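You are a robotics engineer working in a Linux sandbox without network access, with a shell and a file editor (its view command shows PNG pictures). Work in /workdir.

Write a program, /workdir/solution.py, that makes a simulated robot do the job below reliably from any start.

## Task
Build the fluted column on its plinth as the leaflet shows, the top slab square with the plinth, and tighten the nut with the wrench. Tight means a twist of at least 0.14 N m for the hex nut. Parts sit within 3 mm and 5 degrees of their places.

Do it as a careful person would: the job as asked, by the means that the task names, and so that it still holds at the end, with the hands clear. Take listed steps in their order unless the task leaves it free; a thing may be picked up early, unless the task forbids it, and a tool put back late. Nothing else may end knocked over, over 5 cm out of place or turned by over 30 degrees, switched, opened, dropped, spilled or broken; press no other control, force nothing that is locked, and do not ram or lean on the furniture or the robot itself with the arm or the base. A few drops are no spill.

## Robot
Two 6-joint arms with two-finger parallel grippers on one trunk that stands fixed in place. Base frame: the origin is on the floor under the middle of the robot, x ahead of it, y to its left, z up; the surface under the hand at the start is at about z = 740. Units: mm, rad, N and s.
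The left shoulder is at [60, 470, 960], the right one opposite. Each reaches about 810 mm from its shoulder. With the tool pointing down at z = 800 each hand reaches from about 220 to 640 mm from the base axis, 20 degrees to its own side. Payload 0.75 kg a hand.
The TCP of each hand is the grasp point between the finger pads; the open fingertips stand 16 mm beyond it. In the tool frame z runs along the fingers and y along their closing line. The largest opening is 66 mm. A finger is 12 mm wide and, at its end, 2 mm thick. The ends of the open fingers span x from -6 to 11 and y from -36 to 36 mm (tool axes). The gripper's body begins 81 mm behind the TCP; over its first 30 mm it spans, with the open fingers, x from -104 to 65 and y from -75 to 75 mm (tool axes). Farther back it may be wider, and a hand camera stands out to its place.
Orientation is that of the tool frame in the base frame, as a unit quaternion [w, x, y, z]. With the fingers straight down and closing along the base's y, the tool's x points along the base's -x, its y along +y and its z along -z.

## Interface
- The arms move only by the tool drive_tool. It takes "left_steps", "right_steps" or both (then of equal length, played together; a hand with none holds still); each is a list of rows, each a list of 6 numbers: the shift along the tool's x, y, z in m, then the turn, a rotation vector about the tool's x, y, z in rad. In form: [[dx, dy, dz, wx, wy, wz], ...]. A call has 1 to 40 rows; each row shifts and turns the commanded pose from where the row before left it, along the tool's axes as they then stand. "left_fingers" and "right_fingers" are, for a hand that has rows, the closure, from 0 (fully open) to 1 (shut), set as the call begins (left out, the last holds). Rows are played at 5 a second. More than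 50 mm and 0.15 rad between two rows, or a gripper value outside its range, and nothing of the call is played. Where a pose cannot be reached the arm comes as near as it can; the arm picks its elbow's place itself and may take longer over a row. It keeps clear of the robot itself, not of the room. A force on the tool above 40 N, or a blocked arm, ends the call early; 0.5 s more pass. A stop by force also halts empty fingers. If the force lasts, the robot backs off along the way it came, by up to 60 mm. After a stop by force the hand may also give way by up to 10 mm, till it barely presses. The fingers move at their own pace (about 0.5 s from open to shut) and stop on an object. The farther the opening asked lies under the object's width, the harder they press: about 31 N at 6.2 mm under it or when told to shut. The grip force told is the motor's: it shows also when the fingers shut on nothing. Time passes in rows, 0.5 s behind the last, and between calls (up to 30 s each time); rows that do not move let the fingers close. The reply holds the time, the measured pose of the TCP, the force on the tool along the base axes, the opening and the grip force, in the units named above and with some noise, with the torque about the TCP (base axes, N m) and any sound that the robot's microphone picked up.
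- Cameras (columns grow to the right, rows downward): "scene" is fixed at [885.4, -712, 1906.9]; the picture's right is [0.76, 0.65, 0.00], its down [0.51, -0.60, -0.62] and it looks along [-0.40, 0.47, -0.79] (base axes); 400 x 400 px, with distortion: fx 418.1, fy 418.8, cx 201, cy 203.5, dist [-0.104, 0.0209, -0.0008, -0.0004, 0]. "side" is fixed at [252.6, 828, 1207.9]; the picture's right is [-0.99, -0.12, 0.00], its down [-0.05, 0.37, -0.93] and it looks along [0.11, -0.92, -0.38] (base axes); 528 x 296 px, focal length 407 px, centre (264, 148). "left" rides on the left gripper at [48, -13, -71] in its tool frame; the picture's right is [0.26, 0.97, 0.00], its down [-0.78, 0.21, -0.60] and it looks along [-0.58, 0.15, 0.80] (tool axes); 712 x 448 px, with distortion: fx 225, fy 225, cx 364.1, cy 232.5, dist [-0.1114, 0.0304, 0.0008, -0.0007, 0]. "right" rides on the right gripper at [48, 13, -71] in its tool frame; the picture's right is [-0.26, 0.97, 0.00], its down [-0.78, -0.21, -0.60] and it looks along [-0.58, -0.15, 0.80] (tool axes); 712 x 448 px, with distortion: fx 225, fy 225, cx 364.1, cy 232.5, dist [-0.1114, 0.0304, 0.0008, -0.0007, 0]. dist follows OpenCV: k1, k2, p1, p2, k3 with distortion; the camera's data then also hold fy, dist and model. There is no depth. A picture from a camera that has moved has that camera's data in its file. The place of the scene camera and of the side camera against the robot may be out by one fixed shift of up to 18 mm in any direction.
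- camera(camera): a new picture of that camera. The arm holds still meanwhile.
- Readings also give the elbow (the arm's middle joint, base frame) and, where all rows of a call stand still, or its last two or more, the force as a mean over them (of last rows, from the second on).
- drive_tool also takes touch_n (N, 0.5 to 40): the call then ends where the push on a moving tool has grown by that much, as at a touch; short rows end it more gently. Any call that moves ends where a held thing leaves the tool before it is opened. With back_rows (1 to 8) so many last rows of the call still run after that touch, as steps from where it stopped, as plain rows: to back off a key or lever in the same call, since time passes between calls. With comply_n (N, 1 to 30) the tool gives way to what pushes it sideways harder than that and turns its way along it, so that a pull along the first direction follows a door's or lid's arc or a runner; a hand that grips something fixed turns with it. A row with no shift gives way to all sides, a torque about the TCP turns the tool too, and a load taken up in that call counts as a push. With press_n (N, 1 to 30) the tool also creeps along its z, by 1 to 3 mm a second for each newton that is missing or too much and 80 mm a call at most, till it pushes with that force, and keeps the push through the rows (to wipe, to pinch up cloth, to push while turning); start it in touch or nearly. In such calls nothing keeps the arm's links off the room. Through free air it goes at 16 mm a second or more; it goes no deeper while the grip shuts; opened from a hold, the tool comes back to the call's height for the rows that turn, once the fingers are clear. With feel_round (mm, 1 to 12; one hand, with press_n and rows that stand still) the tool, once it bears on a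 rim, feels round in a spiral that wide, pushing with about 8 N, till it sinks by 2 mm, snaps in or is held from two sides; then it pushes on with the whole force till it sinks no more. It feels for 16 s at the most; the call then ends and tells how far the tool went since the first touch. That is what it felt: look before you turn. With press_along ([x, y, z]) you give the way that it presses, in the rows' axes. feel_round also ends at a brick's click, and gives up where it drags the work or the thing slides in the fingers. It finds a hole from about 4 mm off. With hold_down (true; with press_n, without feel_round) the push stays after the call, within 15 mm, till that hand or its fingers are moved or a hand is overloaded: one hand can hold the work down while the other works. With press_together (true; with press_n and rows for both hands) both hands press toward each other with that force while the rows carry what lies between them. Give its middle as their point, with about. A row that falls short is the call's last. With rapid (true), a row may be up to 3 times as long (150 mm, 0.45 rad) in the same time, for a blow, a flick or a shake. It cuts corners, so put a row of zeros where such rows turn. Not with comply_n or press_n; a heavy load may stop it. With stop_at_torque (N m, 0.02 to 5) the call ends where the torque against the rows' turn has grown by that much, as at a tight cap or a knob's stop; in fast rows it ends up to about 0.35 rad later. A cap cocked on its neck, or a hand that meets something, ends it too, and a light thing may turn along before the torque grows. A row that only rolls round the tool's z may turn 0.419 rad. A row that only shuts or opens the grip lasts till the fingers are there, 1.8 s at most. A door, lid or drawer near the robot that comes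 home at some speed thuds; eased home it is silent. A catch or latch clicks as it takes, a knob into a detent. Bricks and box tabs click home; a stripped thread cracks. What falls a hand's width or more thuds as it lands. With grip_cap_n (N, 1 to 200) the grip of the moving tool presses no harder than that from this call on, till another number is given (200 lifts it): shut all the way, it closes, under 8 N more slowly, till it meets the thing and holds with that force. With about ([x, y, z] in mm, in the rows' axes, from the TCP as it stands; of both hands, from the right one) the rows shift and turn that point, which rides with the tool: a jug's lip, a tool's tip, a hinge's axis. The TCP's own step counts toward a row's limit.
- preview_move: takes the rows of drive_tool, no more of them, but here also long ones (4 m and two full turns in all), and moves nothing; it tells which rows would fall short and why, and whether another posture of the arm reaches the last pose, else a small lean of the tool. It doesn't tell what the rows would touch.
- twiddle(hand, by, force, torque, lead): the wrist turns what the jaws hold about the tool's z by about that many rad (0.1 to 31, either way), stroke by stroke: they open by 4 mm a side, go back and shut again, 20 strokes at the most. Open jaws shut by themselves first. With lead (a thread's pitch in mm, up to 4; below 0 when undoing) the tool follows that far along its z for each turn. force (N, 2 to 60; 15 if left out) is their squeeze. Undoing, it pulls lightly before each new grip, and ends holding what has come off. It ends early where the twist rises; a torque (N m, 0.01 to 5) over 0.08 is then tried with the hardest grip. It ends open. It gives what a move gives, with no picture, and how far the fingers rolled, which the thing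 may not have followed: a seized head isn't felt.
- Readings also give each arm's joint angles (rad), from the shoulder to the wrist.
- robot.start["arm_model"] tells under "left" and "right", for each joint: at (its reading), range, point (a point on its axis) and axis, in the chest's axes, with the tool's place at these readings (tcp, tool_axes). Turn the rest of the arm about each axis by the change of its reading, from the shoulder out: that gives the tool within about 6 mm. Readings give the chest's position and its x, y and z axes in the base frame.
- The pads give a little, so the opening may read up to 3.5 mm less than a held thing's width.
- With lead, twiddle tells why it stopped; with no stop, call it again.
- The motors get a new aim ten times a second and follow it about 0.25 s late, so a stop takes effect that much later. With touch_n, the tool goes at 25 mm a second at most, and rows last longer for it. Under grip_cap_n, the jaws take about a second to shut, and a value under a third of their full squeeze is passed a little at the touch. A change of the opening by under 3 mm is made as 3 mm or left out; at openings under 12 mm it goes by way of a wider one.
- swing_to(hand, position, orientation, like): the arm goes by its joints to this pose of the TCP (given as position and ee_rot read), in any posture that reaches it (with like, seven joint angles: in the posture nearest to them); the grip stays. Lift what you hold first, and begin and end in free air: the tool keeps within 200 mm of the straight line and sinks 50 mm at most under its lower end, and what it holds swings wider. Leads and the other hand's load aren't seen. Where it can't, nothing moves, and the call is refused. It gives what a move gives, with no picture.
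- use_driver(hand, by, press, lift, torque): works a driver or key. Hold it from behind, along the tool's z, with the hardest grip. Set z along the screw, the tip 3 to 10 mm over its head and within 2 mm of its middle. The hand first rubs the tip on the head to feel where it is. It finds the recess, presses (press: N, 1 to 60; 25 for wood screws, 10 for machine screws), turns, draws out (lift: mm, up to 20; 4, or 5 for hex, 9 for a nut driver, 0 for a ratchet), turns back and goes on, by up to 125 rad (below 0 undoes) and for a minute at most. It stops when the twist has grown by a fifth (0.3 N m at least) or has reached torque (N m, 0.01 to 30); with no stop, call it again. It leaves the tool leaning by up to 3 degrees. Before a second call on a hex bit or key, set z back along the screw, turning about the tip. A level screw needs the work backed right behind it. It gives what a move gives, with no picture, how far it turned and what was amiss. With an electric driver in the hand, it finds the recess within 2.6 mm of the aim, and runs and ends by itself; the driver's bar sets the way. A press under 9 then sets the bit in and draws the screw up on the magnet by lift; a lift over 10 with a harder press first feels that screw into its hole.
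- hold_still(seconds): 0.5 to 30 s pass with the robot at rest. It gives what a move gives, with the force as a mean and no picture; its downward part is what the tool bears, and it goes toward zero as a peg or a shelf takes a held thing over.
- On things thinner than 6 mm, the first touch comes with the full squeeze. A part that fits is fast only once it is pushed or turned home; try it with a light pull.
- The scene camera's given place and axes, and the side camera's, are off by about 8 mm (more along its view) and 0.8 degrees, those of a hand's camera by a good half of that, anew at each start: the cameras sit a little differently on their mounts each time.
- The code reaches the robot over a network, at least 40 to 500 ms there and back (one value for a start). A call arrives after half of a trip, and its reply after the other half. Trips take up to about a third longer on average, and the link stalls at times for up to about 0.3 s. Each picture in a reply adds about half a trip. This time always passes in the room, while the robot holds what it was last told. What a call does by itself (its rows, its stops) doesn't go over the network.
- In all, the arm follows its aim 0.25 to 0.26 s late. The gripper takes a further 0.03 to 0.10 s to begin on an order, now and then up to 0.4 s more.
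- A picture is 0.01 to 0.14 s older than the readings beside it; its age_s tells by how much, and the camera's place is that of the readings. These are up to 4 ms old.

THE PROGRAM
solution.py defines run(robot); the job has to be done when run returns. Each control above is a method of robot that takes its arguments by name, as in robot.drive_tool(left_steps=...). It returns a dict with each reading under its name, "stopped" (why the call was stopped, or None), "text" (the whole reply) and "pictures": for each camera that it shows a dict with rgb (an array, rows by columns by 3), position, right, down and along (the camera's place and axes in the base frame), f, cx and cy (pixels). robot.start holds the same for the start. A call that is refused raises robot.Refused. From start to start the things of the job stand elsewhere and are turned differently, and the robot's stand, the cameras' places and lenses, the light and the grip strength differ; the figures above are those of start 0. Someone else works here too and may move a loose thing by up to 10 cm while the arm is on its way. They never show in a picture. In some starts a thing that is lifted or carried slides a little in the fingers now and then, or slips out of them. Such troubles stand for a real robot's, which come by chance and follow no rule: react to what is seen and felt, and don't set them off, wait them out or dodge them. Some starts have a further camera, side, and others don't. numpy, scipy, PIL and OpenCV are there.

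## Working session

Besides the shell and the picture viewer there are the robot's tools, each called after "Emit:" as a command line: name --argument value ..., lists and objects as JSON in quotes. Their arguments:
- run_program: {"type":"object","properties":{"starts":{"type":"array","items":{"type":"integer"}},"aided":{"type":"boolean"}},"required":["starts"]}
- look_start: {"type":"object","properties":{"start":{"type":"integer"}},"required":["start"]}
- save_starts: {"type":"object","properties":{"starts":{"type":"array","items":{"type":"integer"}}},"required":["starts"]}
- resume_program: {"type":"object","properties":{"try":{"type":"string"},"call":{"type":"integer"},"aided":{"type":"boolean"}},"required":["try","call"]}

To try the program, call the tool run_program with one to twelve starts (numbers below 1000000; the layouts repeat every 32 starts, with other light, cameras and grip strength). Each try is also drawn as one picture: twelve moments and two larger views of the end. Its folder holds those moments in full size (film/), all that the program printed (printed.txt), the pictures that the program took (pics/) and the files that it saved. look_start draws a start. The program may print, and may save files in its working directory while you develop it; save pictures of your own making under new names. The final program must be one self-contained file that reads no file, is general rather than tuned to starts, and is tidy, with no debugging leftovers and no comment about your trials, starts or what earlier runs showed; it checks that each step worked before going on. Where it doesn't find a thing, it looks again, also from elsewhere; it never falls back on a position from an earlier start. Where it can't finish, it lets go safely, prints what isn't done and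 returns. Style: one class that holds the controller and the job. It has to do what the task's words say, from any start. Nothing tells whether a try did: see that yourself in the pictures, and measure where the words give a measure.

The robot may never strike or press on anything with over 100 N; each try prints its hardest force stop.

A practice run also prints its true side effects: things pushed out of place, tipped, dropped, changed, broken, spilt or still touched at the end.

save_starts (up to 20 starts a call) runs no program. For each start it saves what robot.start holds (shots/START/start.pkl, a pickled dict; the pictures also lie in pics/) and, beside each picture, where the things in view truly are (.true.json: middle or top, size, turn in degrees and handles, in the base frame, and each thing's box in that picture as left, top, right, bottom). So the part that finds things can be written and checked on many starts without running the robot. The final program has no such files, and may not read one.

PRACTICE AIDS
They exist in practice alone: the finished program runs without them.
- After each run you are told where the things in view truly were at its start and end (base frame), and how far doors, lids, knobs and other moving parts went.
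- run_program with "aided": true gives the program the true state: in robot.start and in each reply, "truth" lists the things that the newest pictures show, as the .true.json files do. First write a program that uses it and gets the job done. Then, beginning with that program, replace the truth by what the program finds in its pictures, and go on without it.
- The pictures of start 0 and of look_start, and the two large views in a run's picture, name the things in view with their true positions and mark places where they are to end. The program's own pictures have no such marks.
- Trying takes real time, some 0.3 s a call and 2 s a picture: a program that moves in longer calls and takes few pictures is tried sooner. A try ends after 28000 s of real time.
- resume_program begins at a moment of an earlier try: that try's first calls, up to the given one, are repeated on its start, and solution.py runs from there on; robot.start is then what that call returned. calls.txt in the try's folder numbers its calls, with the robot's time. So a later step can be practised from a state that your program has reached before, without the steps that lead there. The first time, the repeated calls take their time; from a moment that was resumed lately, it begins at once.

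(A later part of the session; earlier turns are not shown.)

```bash
cd /workdir && cat src/20_plan.py src/15_hand.py
```

```text
# ---------------------------------------------------------------- room for the arms

def solid(pose, half, rounding=0.0, wall=None):
    """An obstacle: a box with rounded upright edges; with wall, only a shell that thick about its sides."""
    return Record(pose=pose, half=np.array(half, float), rounding=rounding, wall=wall)


def moved(solids, pose):
    return [solid(pose @ s.pose, s.half, s.rounding, s.wall) for s in solids]


def distance_to(thing, points):
    local = np.abs((points - thing.pose[:3, 3]) @ thing.pose[:3, :3])
    dx, dy = local[..., 0] - thing.half[0] + thing.rounding, local[..., 1] - thing.half[1] + thing.rounding
    side = np.hypot(np.maximum(dx, 0), np.maximum(dy, 0)) + np.minimum(np.maximum(dx, dy), 0) - thing.rounding
    if thing.wall is not None:
        side = np.abs(side + thing.wall / 2) - thing.wall / 2
    dz = local[..., 2] - thing.half[2]
    return np.hypot(np.maximum(side, 0), np.maximum(dz, 0)) + np.minimum(np.maximum(side, dz), 0)


def clearances(points, radii, solids, far):
    """How far each ball is from the nearest solid, far at most."""
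    flat, radii = points.reshape(-1, 3), np.broadcast_to(radii, points.shape[:-1]).ravel()
    least, x, y, z = np.full(len(flat), float(far)), *flat.T.copy()
    reach = radii + far
    for thing in solids:
        middle, half = thing.pose[:3, 3], np.abs(thing.pose[:3, :3]) @ thing.half
        near = np.nonzero((z - reach < middle[2] + half[2]) & (np.abs(x - middle[0]) < half[0] + reach)
                          & (np.abs(y - middle[1]) < half[1] + reach))[0]
        if len(near):
            least[near] = np.minimum(least[near], distance_to(thing, flat[near]) - radii[near])
    return least.reshape(points.shape[:-1])


def batch_frames(hand, Q):
    """Elbow, wrist and tool axes for many sets of joint angles."""
    s = SIDE[hand]
    upper = STAND[hand][:3, :3] @ turns(2, -s * Q[:, 0]) @ turns(1, Q[:, 1])
    elbow = STAND[hand][:3, 3] + upper @ [ELBOW_OFFSET, 0, UPPER_ARM]
    fore = upper @ turns(1, Q[:, 2])
    wrist = elbow + FOREARM * fore[:, :, 2]
    return elbow, wrist, fore @ turns(2, -s * Q[:, 3]) @ turns(1, Q[:, 4]) @ turns(2, -s * Q[:, 5])


ARM_SHARES = np.array([0.0, 0.2, 0.35, 0.5, 0.62, 0.74, 0.87, 1.0])
ARM_RADII = np.array([45.0, 35, 35, 38, 42, 42, 42, 42])


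def body_points(hand, Q, balls):
    """Centres (one set for each row of Q) and radii of the balls on the tool and along the forearm."""
    elbow, wrist, R = batch_frames(hand, np.atleast_2d(Q))
    tool = wrist[:, None] + (balls[:, :3] + [0, 0, HAND]) @ R.transpose(0, 2, 1)
    arm = elbow[:, None] + (wrist - elbow)[:, None] * ARM_SHARES[:, None]
    return np.concatenate([tool, arm], 1), np.r_[balls[:, 3], ARM_RADII]


def arm_solids(hand, q, width):
    """An arm at these joint angles, as an obstacle for the other."""
    _, upper, elbow, _, _, tool = arm_frames(hand, q)
    return ([solid(upper @ shift(20, 0, 150), (60, 45, 190), 20), solid(elbow @ shift(z=150), (45, 45, 195), 30)]
            + moved([solid(shift(z=-150), (40, 45, 50), 25), solid(shift(z=-92), (30, 78, 20)),
                     solid(shift(-20, 0, -108), (88, 26, 42)), solid(shift(z=-50), (28, width / 2 + 27, 25)),
                     solid(shift(2, 0, -5), (15, width / 2 + 14, 21))], tool))


class Room:
    """What one arm, with its load, has to keep clear of."""

    def __init__(self, hand, balls, solids):
        self.hand, self.balls = hand, balls
        self.solids = solids + [solid(shift(*SHOULDER[hand] - [0, 0, 60]), (75, 75, 110), 75)]

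    def clearance(self, Q, far=45.0):
        """The least distance to anything, at most far, for each set of joint angles."""
        return clearances(*body_points(self.hand, Q, self.balls), self.solids, far).min(1)

    def path(self, start, goal, rng, margin):
        """Waypoints from start to goal; the margin kept dwindles to what the ends have. None if none is found."""
        ends = np.array([start, goal])
        end_points, end_room = body_points(self.hand, ends, self.balls)[0], self.clearance(ends) - 1.0

        def is_free(a, b):
            Q = np.linspace(a, b, int(np.abs(b - a) @ JOINT_LEVERS / 14) + 2)
            for part in (Q[2::4], Q[0::4], Q[1::2]):
                if len(part):
                    points, radii = body_points(self.hand, part, self.balls)
                    gone = np.linalg.norm(points[:, None] - end_points, axis=3)
                    wanted = np.minimum((end_room[:, None] + 0.2 * np.maximum(gone - 12, 0)).min(1), margin)
                    if (clearances(points, radii, self.solids, margin + 1) < wanted).any():
                        return False
            return (Q[:, 2] - Q[:, 1] < max(MOST_FOLDED, (ends[:, 2] - ends[:, 1]).max() + 0.01)).all()

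        if is_free(start, goal):
            return [start, goal]
        trees = [[(start, None)], [(goal, None)]]
        low = np.maximum(ends.min(0) - [0.4, 0.9, 0.7, 0.7, 0.7, 0.5], JOINT_LOW + 0.1)
        high = np.minimum(ends.max(0) + [0.4, 0.2, 0.5, 0.7, 0.7, 0.5], JOINT_HIGH - 0.1)
        low[2], low[4] = max(low[2], 0.45), max(low[4], 0.3)

        def grow(tree, target, stride):
            parent = int(np.argmin(np.abs(np.array([q for q, _ in tree]) - target) @ JOINT_LEVERS))
            q = tree[parent][0]
            step = q + (target - q) * min(1.0, stride / (np.abs(target - q) @ JOINT_LEVERS + 1e-6))
            if not is_free(q, step):
                return False
            tree.append((step, parent))
            return True

        for tree in trees:
            for lift in [0, -0.15, 0.1, 0, 0, 0], [0, -0.4, 0.2, 0, 0, 0], [0, -0.4, 0.55, 0, 0, 0]:
                grow(tree, np.clip(tree[0][0] + lift, low, high), 1e6)
        for attempt in range(500):
            tree, other = trees[attempt % 2], trees[1 - attempt % 2]
            if ((attempt < 2 or grow(tree, rng.uniform(low, high), rng.choice([60, 200, 600])))
                    and grow(other, tree[-1][0], 1e6)):
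                halves = []
                for branch in trees:
                    node, half = len(branch) - 1, []
                    while node is not None:
                        half.append(branch[node][0])
                        node = branch[node][1]
                    halves.append(half)
                return shorten(halves[0][::-1] + halves[1][1:], is_free, rng)
        return None


def shorten(path, is_free, rng):
    for attempt in range(16):
        k = 0
        while attempt % 5 == 0 and k < len(path) - 2:
            if is_free(path[k], path[k + 2]):
                del path[k + 1]
            else:
                k += 1
        if len(path) == 2:
            break
        k, share = rng.integers(1, len(path) - 1), rng.uniform(0.2, 0.8)
        corner = path[k] + (path[k - 1] * share + path[k + 1] * (1 - share) - path[k]) * rng.uniform(0.1, 0.6, 6)
        if is_free(path[k - 1], corner) and is_free(corner, path[k + 1]):
            path[k] = corner
    return path


BACK_OFF = 42.0


class Station:
    """One hand taking a part from a place, or bringing it there along a way; rates each grasp of the part."""

    def __init__(self, hand, kind, way, solids, play, extra=0.0):
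        self.hand, self.kind, self.way, self.solids, self.play = hand, kind, way, solids, play
        tools = np.array(way) @ np.array([hold.tool for hold in kind.grasps])[:, None]
        self.Q = inverse(hand, np.concatenate([tools] + [tools[:, -1:] @ shift(z=-BACK_OFF * k / 3) for k in (1, 2, 3)], 1))
        spare = ease_along(self.Q)
        stretch = 0.2 / np.sin(np.maximum(np.nan_to_num(self.Q[:, len(way) - 1, 2]) - 0.196, 0.1) / 2)
        self.bound = np.where(spare > 0.01, 0.25 / (np.abs(spare) + 0.03) + stretch, np.inf) + extra
        self.costs = {}

    def cost(self, k):
        if k not in self.costs:
            balls = hand_balls(self.hand, self.kind.grasps[k].width + 2 * self.play)
            balls[:, 3] += np.minimum(0.04 * (TIP[2] - balls[:, 2]), 6)
            room = Room(self.hand, balls, self.solids).clearance(self.Q[k], 12).min()
            self.costs[k] = self.bound[k] + 4 / (room + 0.5) if room > 0.3 else np.inf
        return self.costs[k]


def best_carry(takes, puts, patience=400):
    """The cheapest way to carry a part from one of these stations to one of those, in one grasp; None if none."""
    pairs = [(take, put) for take in takes for put in puts if take.hand == put.hand]
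    if not pairs:
        return None
    own = np.array([hold.cost for hold in takes[0].kind.grasps])
    bounds = np.array([take.bound + put.bound + own for take, put in pairs])
    best = None
    for index in np.argsort(bounds, axis=None):
        pair, k = divmod(index, len(own))
        if bounds[pair, k] + 0.7 >= (best.cost if best else np.inf) or patience < 0:
            break
        take, put = pairs[pair]
        patience -= (k not in take.costs) + (k not in put.costs)
        if take.cost(k) < np.inf and take.cost(k) + put.cost(k) + own[k] < (best.cost if best else np.inf):
            best = Record(cost=take.cost(k) + put.cost(k) + own[k], hand=take.hand, grasp=take.kind.grasps[k],
                          play=take.play, start=take.way[-1], lift=(take.way[0] - take.way[-1])[2, 3], way=put.way, staged=False)
    return best


def carry_costs(takes, choices):
    """The cost of the best carry to each of several lists of stations; a fixed high one where it takes two grasps."""
    carries = [best_carry(takes, puts, 60) for puts in choices]
    return [min(carry.cost, 12.0) if carry else 12.0 for carry in carries]


def cheapest(stations, count):
    """For each hand and grasp, the least cost among these stations."""
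    costs = {hand: np.full(count, np.inf) for hand in SIDE}
    for station in stations:
        for k in np.nonzero(station.bound + 0.3 < costs[station.hand])[0]:
            costs[station.hand][k] = min(costs[station.hand][k], station.cost(k))
    return costs


# ---------------------------------------------------------------- the gripper's shape

OPEN = 66.0
TIP = np.array([3.3, 0.0, 16.0])
TIP_HALF = 5.8
# Sections of a finger: z, least and greatest x, inner and outer y beyond half the opening.
FINGER = np.array([(-75, -24, 24, 7.5, 27), (-55, -27, 29, 7.5, 27), (-45, -24, 29, 6.3, 25), (-33, -20.5, 21, 5, 22),
                   (16, -2.5, 9.1, 0.2, 1.6)])


def finger_sections(width, side):
    sections = []
    for z, x0, x1, inner, outer in FINGER:
        y0, y1 = sorted((side * (width / 2 + inner), side * (width / 2 + outer)))
        sections.append([(x0, y0, z), (x1, y0, z), (x1, y1, z), (x0, y1, z)])
    return sections


def finger_balls():
    balls = []
    for z, count in (15, 3), (10, 3), (2, 3), (-7, 3), (-19, 3), (-35, 3), (-58, 3):
        x0, x1, inner, outer = (np.interp(z, FINGER[:, 0], column) for column in FINGER.T[1:])
        radius = (outer - inner) * 0.58
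        balls += [(x, (inner + outer) / 2, z, radius) for x in np.linspace(x0 + 0.8 * radius, x1 - 0.8 * radius, count)]
    return np.array(balls)


FINGER_BALLS = finger_balls()
BODY_BALLS = np.array([(x, y, -93, 22) for x in (-11, 11) for y in (-60, -30, 0, 30, 60)]
                      + [(0, y, -128, 38) for y in (-20, 20)] + [(0, 0, -165, 40), (50, -13, -78, 15),
                                                                 (-48, 0, -122, 30), (-82, 0, -118, 34)], float)


def hand_balls(hand, width):
    """Balls (x, y, z and radius, in tool axes) that cover the gripper at this opening."""
    finger = FINGER_BALLS + [0, width / 2, 0, 0]
    return np.vstack([finger, finger * [1, -1, 1, 1], BODY_BALLS * [1, SIDE[hand], 1, 1]])
```

```bash
cd /workdir && wc -l src/*.py && cat src/50_ctrl.py
```

```text
   304 src/10_geom.py
    39 src/15_hand.py
   203 src/20_plan.py
   211 src/25_mesh.py
   159 src/30_parts.py
   143 src/40_find.py
   403 src/50_ctrl.py
   151 src/55_stock.py
   313 src/60_carry.py
   252 src/70_job.py
    85 src/80_run.py
  2263 total


# ---------------------------------------------------------------- the controller and the job

class Trouble(Exception):
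    """A step that did not work out."""


class Part:
    """A thing of the job: where it is, or how it sits in a hand; fitted is its place in the column, once it is there."""

    def __init__(self, kind, pose):
        self.kind, self.pose, self.in_hand, self.fitted = kind, pose, None, None


STILL, ROW_UNITS = [0.0] * 6, np.array([1000, 1000, 1000, 1, 1, 1])
LIFT, TAKE_PLAY, PUT_PLAY = 25.0, 6.5, 2.5
SEEN = 0.35
MOST_STEPS, MOST_SETBACKS = 45, 6
SPOTS = np.array([(x, y) for x in range(230, 760, 45) for y in range(-600, 601, 45)], float)
AWKWARD, LIGHT_GRIP, NUT_CLEAR = 6.0, 5.0, 28.0
ROLL_STIFFNESS, ROLL_FRICTION = 10.4, 0.03
# The twist aimed at, and the least turn from finger-tight after which it is believed.
TIGHT, TIGHT_TURN = 0.21, deg(68)
# Stages of slipping a ring over the tenons: the arc of their rim that it covers (degrees from the fingers), and which way
# and how far (mm) it is pushed meanwhile.  Rolling passes one side at a time; the slab has no room to tilt enough for that.
ROLLING = [(105, 255, 180, 7), (90, 270, 180, 6), (90, 270, 55, 3), (45, 270, 50, 3), (45, 270, -50, 3), (45, 315, -50, 3), (45, 315, 0, 3)]
STRAIGHT = [(110, 250, 180, 3), (90, 270, 180, 1.5), (48, 312, 0, 0.6)]
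SMALLEST_STEP = deg([0.10, 0.06, 0.14, 0.3, 0.25, 0.3])
MOST_LAG = deg([0.3, 0.7, 0.7, 0.6, 0.6, 0.6])
LANDING_SPREAD = deg([0.06, 0.04, 0.08, 0.18, 0.15, 0.15])
# Poses of the left hand, mirrored for the right: x, y, z, the way it leans, how far, and its roll (degrees).
PARK = (300, 400, 1100, -15, 15, 0)
SURVEY = [(260, 570, 1050, -75, 35, 75), (460, 520, 1110, 120, 0, 135), (370, 440, 1070, 90, 15, -180),
          (520, 80, 1080, -90, 50, 0), (260, 160, 1080, -15, 55, 180), (250, 70, 1060, -15, 5, 15),
          (620, 220, 1070, -45, 30, 180), (580, 480, 1080, -60, 30, -135), (550, 480, 1080, -75, 65, 180),
          (390, 350, 1110, -30, 40, 180)]


def posture(hand, x, y, z, way, lean, roll):
    s = SIDE[hand]
    return inverse(hand, shift(x, y * s, z) @ rot_z(deg(way) * s) @ rot_y(-deg(lean)) @ rot_z(deg(roll) * s) @ DOWN)


def alike(kind, pose):
    return [pose @ rot_z(2 * np.pi * k / kind.turns) for k in range(kind.turns)]


def twins(kind, pose):
    """The poses that look much like this one from above."""
    middle = shift(*kind.mesh.middle)
    flips = [np.eye(4)] + [rot_z(np.pi)] * (kind.turns == 1)
    if kind is STAVE and abs(pose[2, 2]) < 0.7:
        flips += [rot_x(np.pi), rot_y(np.pi)]
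    return [pose @ middle @ flip @ inv(middle) for flip in flips]


def propped(kind, pose):
    """The twins of a level pose; for a stave also poses with one end up, in which its outline may lie elsewhere along it."""
    poses = twins(kind, pose)
    if kind is STAVE:
        poses += [twin @ shift(z=along) @ rot_y(0.18 * np.sign(-twin[2, 0])) for twin in poses for along in (-30, 0, 30)]
    return poses


def dipped(kind, start, stop, toward=0, push=0, steepest=15):
    """A top ring's pose from the middle of the tenons' tops, tilted so that it covers their rim between two angles (degrees)."""
    low, hinge = rot_z(deg(start + stop) / 2 - np.pi), -kind.inner * np.cos(deg(stop - start) / 2)
    room = TENON_TOP - SEATS[kind.name][0][2, 3] - 2
    tilt = min(deg(steepest), np.arcsin(room / max(kind.outer + hinge, room)))
    return shift(*circle(push, 1, deg(toward))[0]) @ low @ shift(hinge) @ rot_y(-tilt) @ shift(-hinge) @ inv(low)


def rows_along(start, poses):
    """Rows through these poses, and where they end.  The robot reads four decimals, so each row mends the last."""
    rows = []
    for T in poses:
        rows.append(np.round(pose_twist(inv(start) @ T) / ROW_UNITS, 4).tolist())
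        start = start @ twist_pose(rows[-1] * ROW_UNITS)
    return rows, start


class ColumnBuilder:
    """Moves the two arms, looks through their cameras and builds the column."""

    def __init__(self, robot):
        self.robot = robot
        self.reply = robot.start
        self.rng = np.random.default_rng(0)
        self.errors = {hand: np.zeros(len(ERROR_PRIOR)) for hand in SIDE}
        STAND.update(NOMINAL)
        self.command = {hand: self.read_joints(hand) for hand in SIDE}
        self.aim = {hand: forward(hand, self.command[hand]) for hand in SIDE}
        self.adrift = {hand: True for hand in SIDE}
        self.lag = {hand: np.zeros((2, 6)) for hand in SIDE}
        self.rising = {hand: np.zeros(6, bool) for hand in SIDE}
        self.held = {hand: None for hand in SIDE}
        self.trail = {hand: [] for hand in SIDE}
        self.setbacks, self.calibrated, self.in_doubt = 0, False, True
        self.parts, self.lost, self.fixtures, self.table = [], [], [Part(UNSEEN, np.eye(4))], TABLE
        self.survey = self.plinth = self.spanner_home = None
        self.local = np.eye(4)
        self.snug, self.turned, self.tight = False, 0.0, False

    # ------------------------------------------------------------ readings

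    def read_joints(self, hand):
        """The motors' angles, from the joint readings and the finer reading of the tool's pose."""
        q = np.delete(np.array(self.reply[hand + "_joint angles"], float), 2)
        w, x, y, z = self.reply[hand + "_ee_rot"]
        T = forward(hand, q, NOMINAL[hand])
        miss = np.r_[self.reply[hand + "_position"] - T[:3, 3],
                     (Rotation.from_quat([x, y, z, w]) * Rotation.from_matrix(T[:3, :3].T)).as_rotvec()]
        weight = np.array([10, 10, 10, 1500, 1500, 1500.0])
        J = jacobian(hand, q) * weight[:, None]
        return q + np.linalg.solve(J.T @ J + 1200.0 ** 2 * np.eye(6), J.T @ (miss * weight))

    def joints(self, hand):
        return self.read_joints(hand) + self.errors[hand][:6]

    def tool(self, hand):
        return forward(hand, self.joints(hand))

    def width(self, hand):
        return float(self.reply[hand + "_width"])

    # ------------------------------------------------------------ motion

    def rest_error(self, hand, q, rising):
        """Where a joint comes to rest against its command, after rising or falling to q."""
        forearm = np.sin(q[1] + q[2])
        lever = 0.42 * np.sin(q[1] + 0.196) + 0.3 * forearm
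        down = deg([0.12, 4.83 * lever - 0.13, 0.86 * forearm, 0.27, 0.26, 0.14]) + self.lag[hand][0]
        up = deg([-0.2, 1.37 * lever - 0.48, 0.48 * forearm - 0.44, -0.21, -0.16, -0.22]) + self.lag[hand][1]
        return np.where(rising, up, down)

    def play(self, hand, commands, rest=0, **options):
        """Plays commanded joint angles, in shorter rows where they lie far apart, then so many rows of rest."""
        poses = []
        for last, q in zip([self.command[hand], *commands], commands):
            length, angle = gap(forward(hand, last), forward(hand, q))
            count = int(max(length / 46, angle / 0.14, np.abs(q - last).max() / 0.3)) + 1
            poses += [forward(hand, step) for step in np.linspace(last, q, count + 1)[1:]]
        rows, self.aim[hand] = rows_along(self.aim[hand], poses)
        rows += [STILL] * rest
        for first in range(0, len(rows), 40):
            try:
                self.reply = self.robot.drive_tool(**{hand + "_steps": rows[first:first + 40]}, **options)
                hitch = self.reply["stopped"] or next((key for key in self.reply if "out of reach" in key), None)
            except self.robot.Refused as refusal:
                hitch = str(refusal)
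            if hitch:
                self.command[hand], self.adrift[hand] = self.read_joints(hand), True
                raise Trouble(f"the {hand} arm was stopped: {hitch}")
        if len(commands):
            self.command[hand] = commands[-1]

    def commands_for(self, hand, path):
        """Commands under which the joints, with their friction, pass through these true angles."""
        commands, last, command = [], self.joints(hand), self.command[hand]
        rising, moved = self.rising[hand].copy(), np.zeros(6, bool)
        for q in path:
            going = np.abs(q - last) > np.where(moved & (rising == (q > last)), 1e-9, SMALLEST_STEP / 2)
            rising, moved, last = np.where(going, q > last, rising), moved | going, np.where(going, q, last)
            command = np.where(going, q - self.errors[hand][:6] - self.rest_error(hand, q, rising), command)
            commands.append(np.clip(command, JOINT_LOW + 0.01, JOINT_HIGH - 0.01))
        return commands, rising, moved

    def track(self, hand, path, rest=0, learn=True, **options):
        """Moves through true joint angles, one a row, and learns how far the joints lag."""
        if self.adrift[hand]:
            self.anchor(hand)
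        commands, rising, moved = self.commands_for(hand, path)
        self.rising[hand] = rising
        self.play(hand, commands, rest, **options)
        if learn:
            miss = np.clip(self.joints(hand) - path[-1], -deg(0.8), deg(0.8))
            self.lag[hand][rising.astype(int), np.arange(6)] += 0.35 * miss * moved
            self.lag[hand] = np.clip(self.lag[hand], -MOST_LAG, MOST_LAG)

    def timed(self, hand, waypoints, room):
        """Joint angles a row apart along the waypoints: slow at each corner and where room is scarce."""
        path = []
        for a, b in zip(waypoints, waypoints[1:]):
            shares = np.linspace(0, 1, int(np.abs(b - a) @ JOINT_LEVERS / 8) + 3)
            Q = a + (b - a) * shares[:, None]
            points = body_points(hand, Q, room.balls)[0]
            stride = np.linalg.norm(np.diff(points, axis=0), axis=2).max(1)
            along = np.cumsum(stride) - stride / 2
            R = batch_frames(hand, Q)[2]
            angle = np.linalg.norm(np.diff(R, axis=0), axis=(1, 2)) / np.sqrt(2)
            speed = np.minimum(np.clip(room.clearance(Q)[1:] * 1.1, 12, 44), 5 + 3.2 * np.sqrt(np.minimum(along, stride.sum() - along)))
            clock = np.r_[0, np.cumsum(np.maximum(stride / speed, angle / 0.13) + 1e-6)]
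            path += [a + (b - a) * share for share in np.interp(np.linspace(0, clock[-1], int(clock[-1]) + 2)[1:], clock, shares)]
        return path

    def standing(self, without=(), sunk=0.0):
        """The solids of everything that stands or lies about, the table and its fixtures sunk by so much."""
        return (moved([TABLE_TOP], shift(z=self.table - sunk)) + [ROBOT_STAND]
                + [s for part in self.fixtures for s in moved(part.kind.solids, shift(z=-sunk) @ part.pose)]
                + [s for part in self.resting(without) for s in moved(part.kind.solids, part.pose)])

    def resting(self, without=()):
        return [part for part in self.parts if part not in without and part.in_hand is None]

    def room(self, hand):
        other, balls = OTHER[hand], hand_balls(hand, self.width(hand))
        solids = self.standing() + arm_solids(other, self.joints(other), self.width(other))
        load, other_load = self.held[hand], self.held[other]
        if load:
            balls = np.vstack([balls, np.c_[apply(load.in_hand, load.kind.balls[:, :3]), load.kind.balls[:, 3]]])
        if other_load:
            solids += moved(other_load.kind.solids, self.tool(other) @ other_load.in_hand)
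        return Room(hand, balls, solids)

    def allowed(self, hand, path):
        """Whether the robot itself would follow these true joint angles."""
        picks = path[::-(-len(path) // 38)] + path[-1:]
        rows = rows_along(self.aim[hand], [forward(hand, q) for q in self.commands_for(hand, picks)[0]])[0]
        return "every row is in reach" in self.robot.preview_move(**{hand + "_steps": rows})

    def travel(self, hand, goal, rest=2):
        """Goes to these true joint angles by a way that is clear of everything known."""
        if np.isnan(goal).any():
            raise Trouble(f"the {hand} arm cannot reach that far")
        for margin in 28, 36, 18, 10:
            if self.adrift[hand]:
                self.anchor(hand)
            room = self.room(hand)
            waypoints = room.path(self.joints(hand), goal, self.rng, margin)
            path = self.timed(hand, waypoints, room) if waypoints else None
            if path and self.allowed(hand, path):
                self.trail[hand] = []
                return self.track(hand, path, rest)
        raise Trouble(f"the {hand} arm found no way")

    def park(self, hand):
        if np.abs(self.joints(hand) - posture(hand, *PARK)).max() > 0.1:
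            self.travel(hand, posture(hand, *PARK), rest=0)

    def slide(self, hand, *poses, speed=8.0, rest=0, **options):
        """Moves the tool straight from pose to pose, speed mm a row, and notes the way back."""
        way = [self.tool(hand)]
        self.trail[hand] = self.trail[hand] + way + list(poses[:-1])
        for T in poses:
            length, angle = gap(way[-1], T)
            count = int(max(length / speed, angle / (0.012 * speed))) + 1
            shares = np.linspace(0, 1, count + 1)[1:]
            if count > 2:
                shares = np.r_[shares[:-1], 1 - 0.35 / count, 1]
            way += [between(way[-1], T, share) for share in shares]
        path = inverse(hand, np.array(way))
        if np.isnan(path).any() or np.abs(np.diff(path, axis=0)).max() > 1.5:
            raise Trouble(f"the {hand} arm cannot reach that far")
        self.track(hand, list(path[1:]), rest, **options)

    def withdraw(self, hand, *poses, speed=7.0, rest=0):
        """Leaves a narrow place through these poses, or else by the way that the tool came."""
        way_out = list(poses) or self.trail[hand][::-1]
        try:
            if way_out:
                self.slide(hand, *way_out, speed=speed, rest=rest)
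        finally:
            self.trail[hand] = way_out[-1:]
        self.trail[hand] = []

    def swivel(self, hand, axis, tool, start, stop, sink=0.0, step=deg(6.5), rest=1, **options):
        """Turns the tool, given in the axes of a pose, about that pose's z from one angle to another."""
        count = int(abs(stop - start) / step) + 1
        shares = np.r_[np.linspace(0, 1, count + 1)[1:-1], 1 - 0.35 / count, 1]
        path = inverse(hand, np.array([axis @ shift(z=-sink * s) @ rot_z(start + (stop - start) * s) @ tool for s in shares]))
        if np.isnan(path).any():
            raise Trouble(f"the {hand} arm cannot turn that far")
        self.track(hand, list(path), rest, learn=False, **options)

    def settle(self, hand, T, focus, allowed, tries=10, learn=True):
        """Nudges single joints until a frame on the tool is where tool pose T has it; returns what is still amiss.

        allowed: how far (mm, degrees) it may be off along and about its own axes."""
        weight = 1 / np.r_[allowed[:3], deg(allowed[3:])]
        for attempt in range(tries + 1):
            q = self.joints(hand)
            now = forward(hand, q) @ focus
            miss = pose_twist(inv(now) @ T @ focus)
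            if np.linalg.norm(miss * weight) < 1.3 + 0.09 * attempt or attempt == tries:
                return miss
            J = jacobian(hand, q)
            J[:3] += np.cross(J[3:].T, now[:3, 3] - forward(hand, q)[:3, 3]).T
            J, miss = np.vstack([now[:3, :3].T @ J[:3], now[:3, :3].T @ J[3:]]) * weight[:, None], miss * weight
            choices = []
            for chosen in map(np.array, itertools.product([False, True], repeat=6)):
                if chosen.any():
                    part = J[:, chosen]
                    step = np.zeros(6)
                    step[chosen] = np.linalg.solve(part.T @ part + 1000 * np.eye(chosen.sum()), part.T @ miss)
                    step = np.where(chosen, np.sign(step) * np.maximum(np.abs(step), SMALLEST_STEP), 0)
                    choices.append((((miss - J @ step) ** 2).sum() + ((J * LANDING_SPREAD * chosen) ** 2).sum(), step))
            self.track(hand, [q + min(choices, key=lambda choice: choice[0])[1]], 1, learn)

    def fingers(self, hand, width, rest=1, **options):
        """Opens or shuts the fingers to this width; 0 grips."""
        self.play(hand, [], rest, **{hand + "_fingers": float(np.clip(1 - width / OPEN, 0, 1))}, **options)

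    def anchor(self, hand):
        """Swings to where the arm already is, which makes its command known exactly."""
        q = self.read_joints(hand)
        q = q - self.rest_error(hand, q, self.rising[hand]) / 2 - self.rest_error(hand, q, ~self.rising[hand]) / 2
        T = forward(hand, q, NOMINAL[hand])
        x, y, z, w = Rotation.from_matrix(T[:3, :3]).as_quat()
        try:
            self.reply = self.robot.swing_to(hand=hand, position=T[:3, 3].tolist(), orientation=[w, x, y, z],
                                             like=np.insert(q, 2, 0.0).tolist())
        except self.robot.Refused:
            q = self.read_joints(hand)
        self.command[hand], self.aim[hand], self.adrift[hand] = q, forward(hand, q), False

    # ------------------------------------------------------------ looking

    def picture(self, hand):
        shot = self.robot.camera(camera=hand)["pictures"][hand]
        return View(hand, shot, {h: self.read_joints(h) for h in SIDE}, {h: self.width(h) for h in SIDE}, self.errors)

    def tour(self, scatter=0.0):
        """Pictures of the whole table from above, by each hand in turn; with scatter, from places a little off the usual ones."""
        views = []
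        for hand in SIDE:
            self.park(OTHER[hand])
            for stop in SURVEY:
                q = posture(hand, *stop + scatter * self.rng.uniform(-1, 1, 6) * [30, 30, 10, 12, 5, 12])
                with suppress(Trouble):
                    self.travel(hand, q if ease(q) > 0 else posture(hand, *stop))
                    views.append(self.picture(hand))
            self.park(hand)
        return views

    def calibrate(self):
        """Lifts the hands, tours the table and works out from the pictures where the arms and cameras truly are."""
        for hand in SIDE:
            q, rise = self.joints(hand), np.clip(1090 - self.tool(hand)[2, 3], 10, 150) / 520
            self.track(hand, list(np.linspace(q, q + np.array([0, -1.4, 0.9, 0, 0.2, 0]) * rise, 8)[1:]), learn=False)
        views = self.tour(scatter=min(self.setbacks, 1))
        errors, agreeing = calibrate_arms(views)
        if agreeing < 300:
            raise Trouble("the pictures do not tell how the arms stand")
        self.errors, self.calibrated = errors, True
        for hand in SIDE:
            STAND[hand], self.adrift[hand] = NOMINAL[hand] @ twist_pose(errors[hand][12:]), True
        for view in views:
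            view.adopt(self.errors)
        return views

    def vantage(self, hand, point, distance, elevation=(20, 60), way=None, keep_off=(), unlike=()):
        """Joint angles from which this hand's camera sees the point well; None if there are none.

        way: the favoured direction from the point to the camera; unlike: eyes whose directions add little."""
        count, s = 1500, SIDE[hand]
        axes = turns(2, self.rng.uniform(0, 2 * np.pi, count)) @ turns(1, deg(90 + self.rng.uniform(*elevation, count)))
        sight = axes[:, :, 2]
        eyes = point - sight * distance * self.rng.uniform(0.9, 1.6, (count, 1))
        poses = np.tile(np.eye(4), (count, 1, 1))
        poses[:, :3, :3] = (axes @ turns(2, self.rng.uniform(-np.pi, np.pi, count)) @ turns(1, deg(17.0) * np.ones(count))
                            @ turns(0, self.rng.uniform(-0.3, 0.3, count) + 0.08 * s))
        poses[:, :3, 3] = eyes - poses[:, :3, :3] @ MOUNT[hand][:3, 3]
        Q = inverse(hand, poses)
        spare = ease(Q)
        cost = (np.where(spare > 0.08, 0.1 / (np.abs(spare) + 0.01), np.inf) + 1.5 * np.linalg.norm(eyes - point, axis=1) / distance
                + np.nan_to_num(np.abs(Q - self.joints(hand))) @ JOINT_LEVERS / 1500)
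        if way is not None:
            cost += 1.5 * (sight @ unit(way))
        for eye in unlike:
            cost += 3 * np.maximum(sight @ unit(point - eye), 0) ** 4
        best = np.argsort(cost)[:250]
        best = best[np.isfinite(cost[best])]
        if not len(best):
            return None
        room = self.room(hand)
        room.solids += list(keep_off)
        lines = point - sight[best, None] * np.linspace(24, distance * 0.8, 16)[:, None]
        cost = (cost[best] + np.where(room.clearance(Q[best], 31) > 30, 0, np.inf)
                + 3 * (clearances(lines, 0.0, room.solids, 5).min(1) < 3))
        return Q[best[cost.argmin()]] if np.isfinite(cost.min()) else None

    def look_at(self, hand, point, distance, **wishes):
        """Takes this hand to a vantage and a picture from there; None if it finds none."""
        for attempt in range(3):
            q = self.vantage(hand, np.array(point, float), distance * 1.25 ** attempt, **wishes)
            if q is not None:
                with suppress(Trouble):
                    self.travel(hand, q)
                    return self.picture(hand)
        return None

    def look_round(self, point, distance, count, elevation):
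        """So many pictures of a point from different sides, by the nearer hand as far as it can take them."""
        views = []
        for hand in sorted(SIDE, key=lambda hand: np.linalg.norm(SHOULDER[hand] - point)):
            for attempt in range(count - len(views)):
                self.park(OTHER[hand])
                views += filter(None, [self.look_at(hand, point, distance, elevation=elevation, unlike=[view.eye for view in views])])
        return views

    def blockers(self, without=()):
        return [(part.kind.mesh, part.pose) for part in self.resting(without) + self.fixtures if part.kind is not UNSEEN]
```

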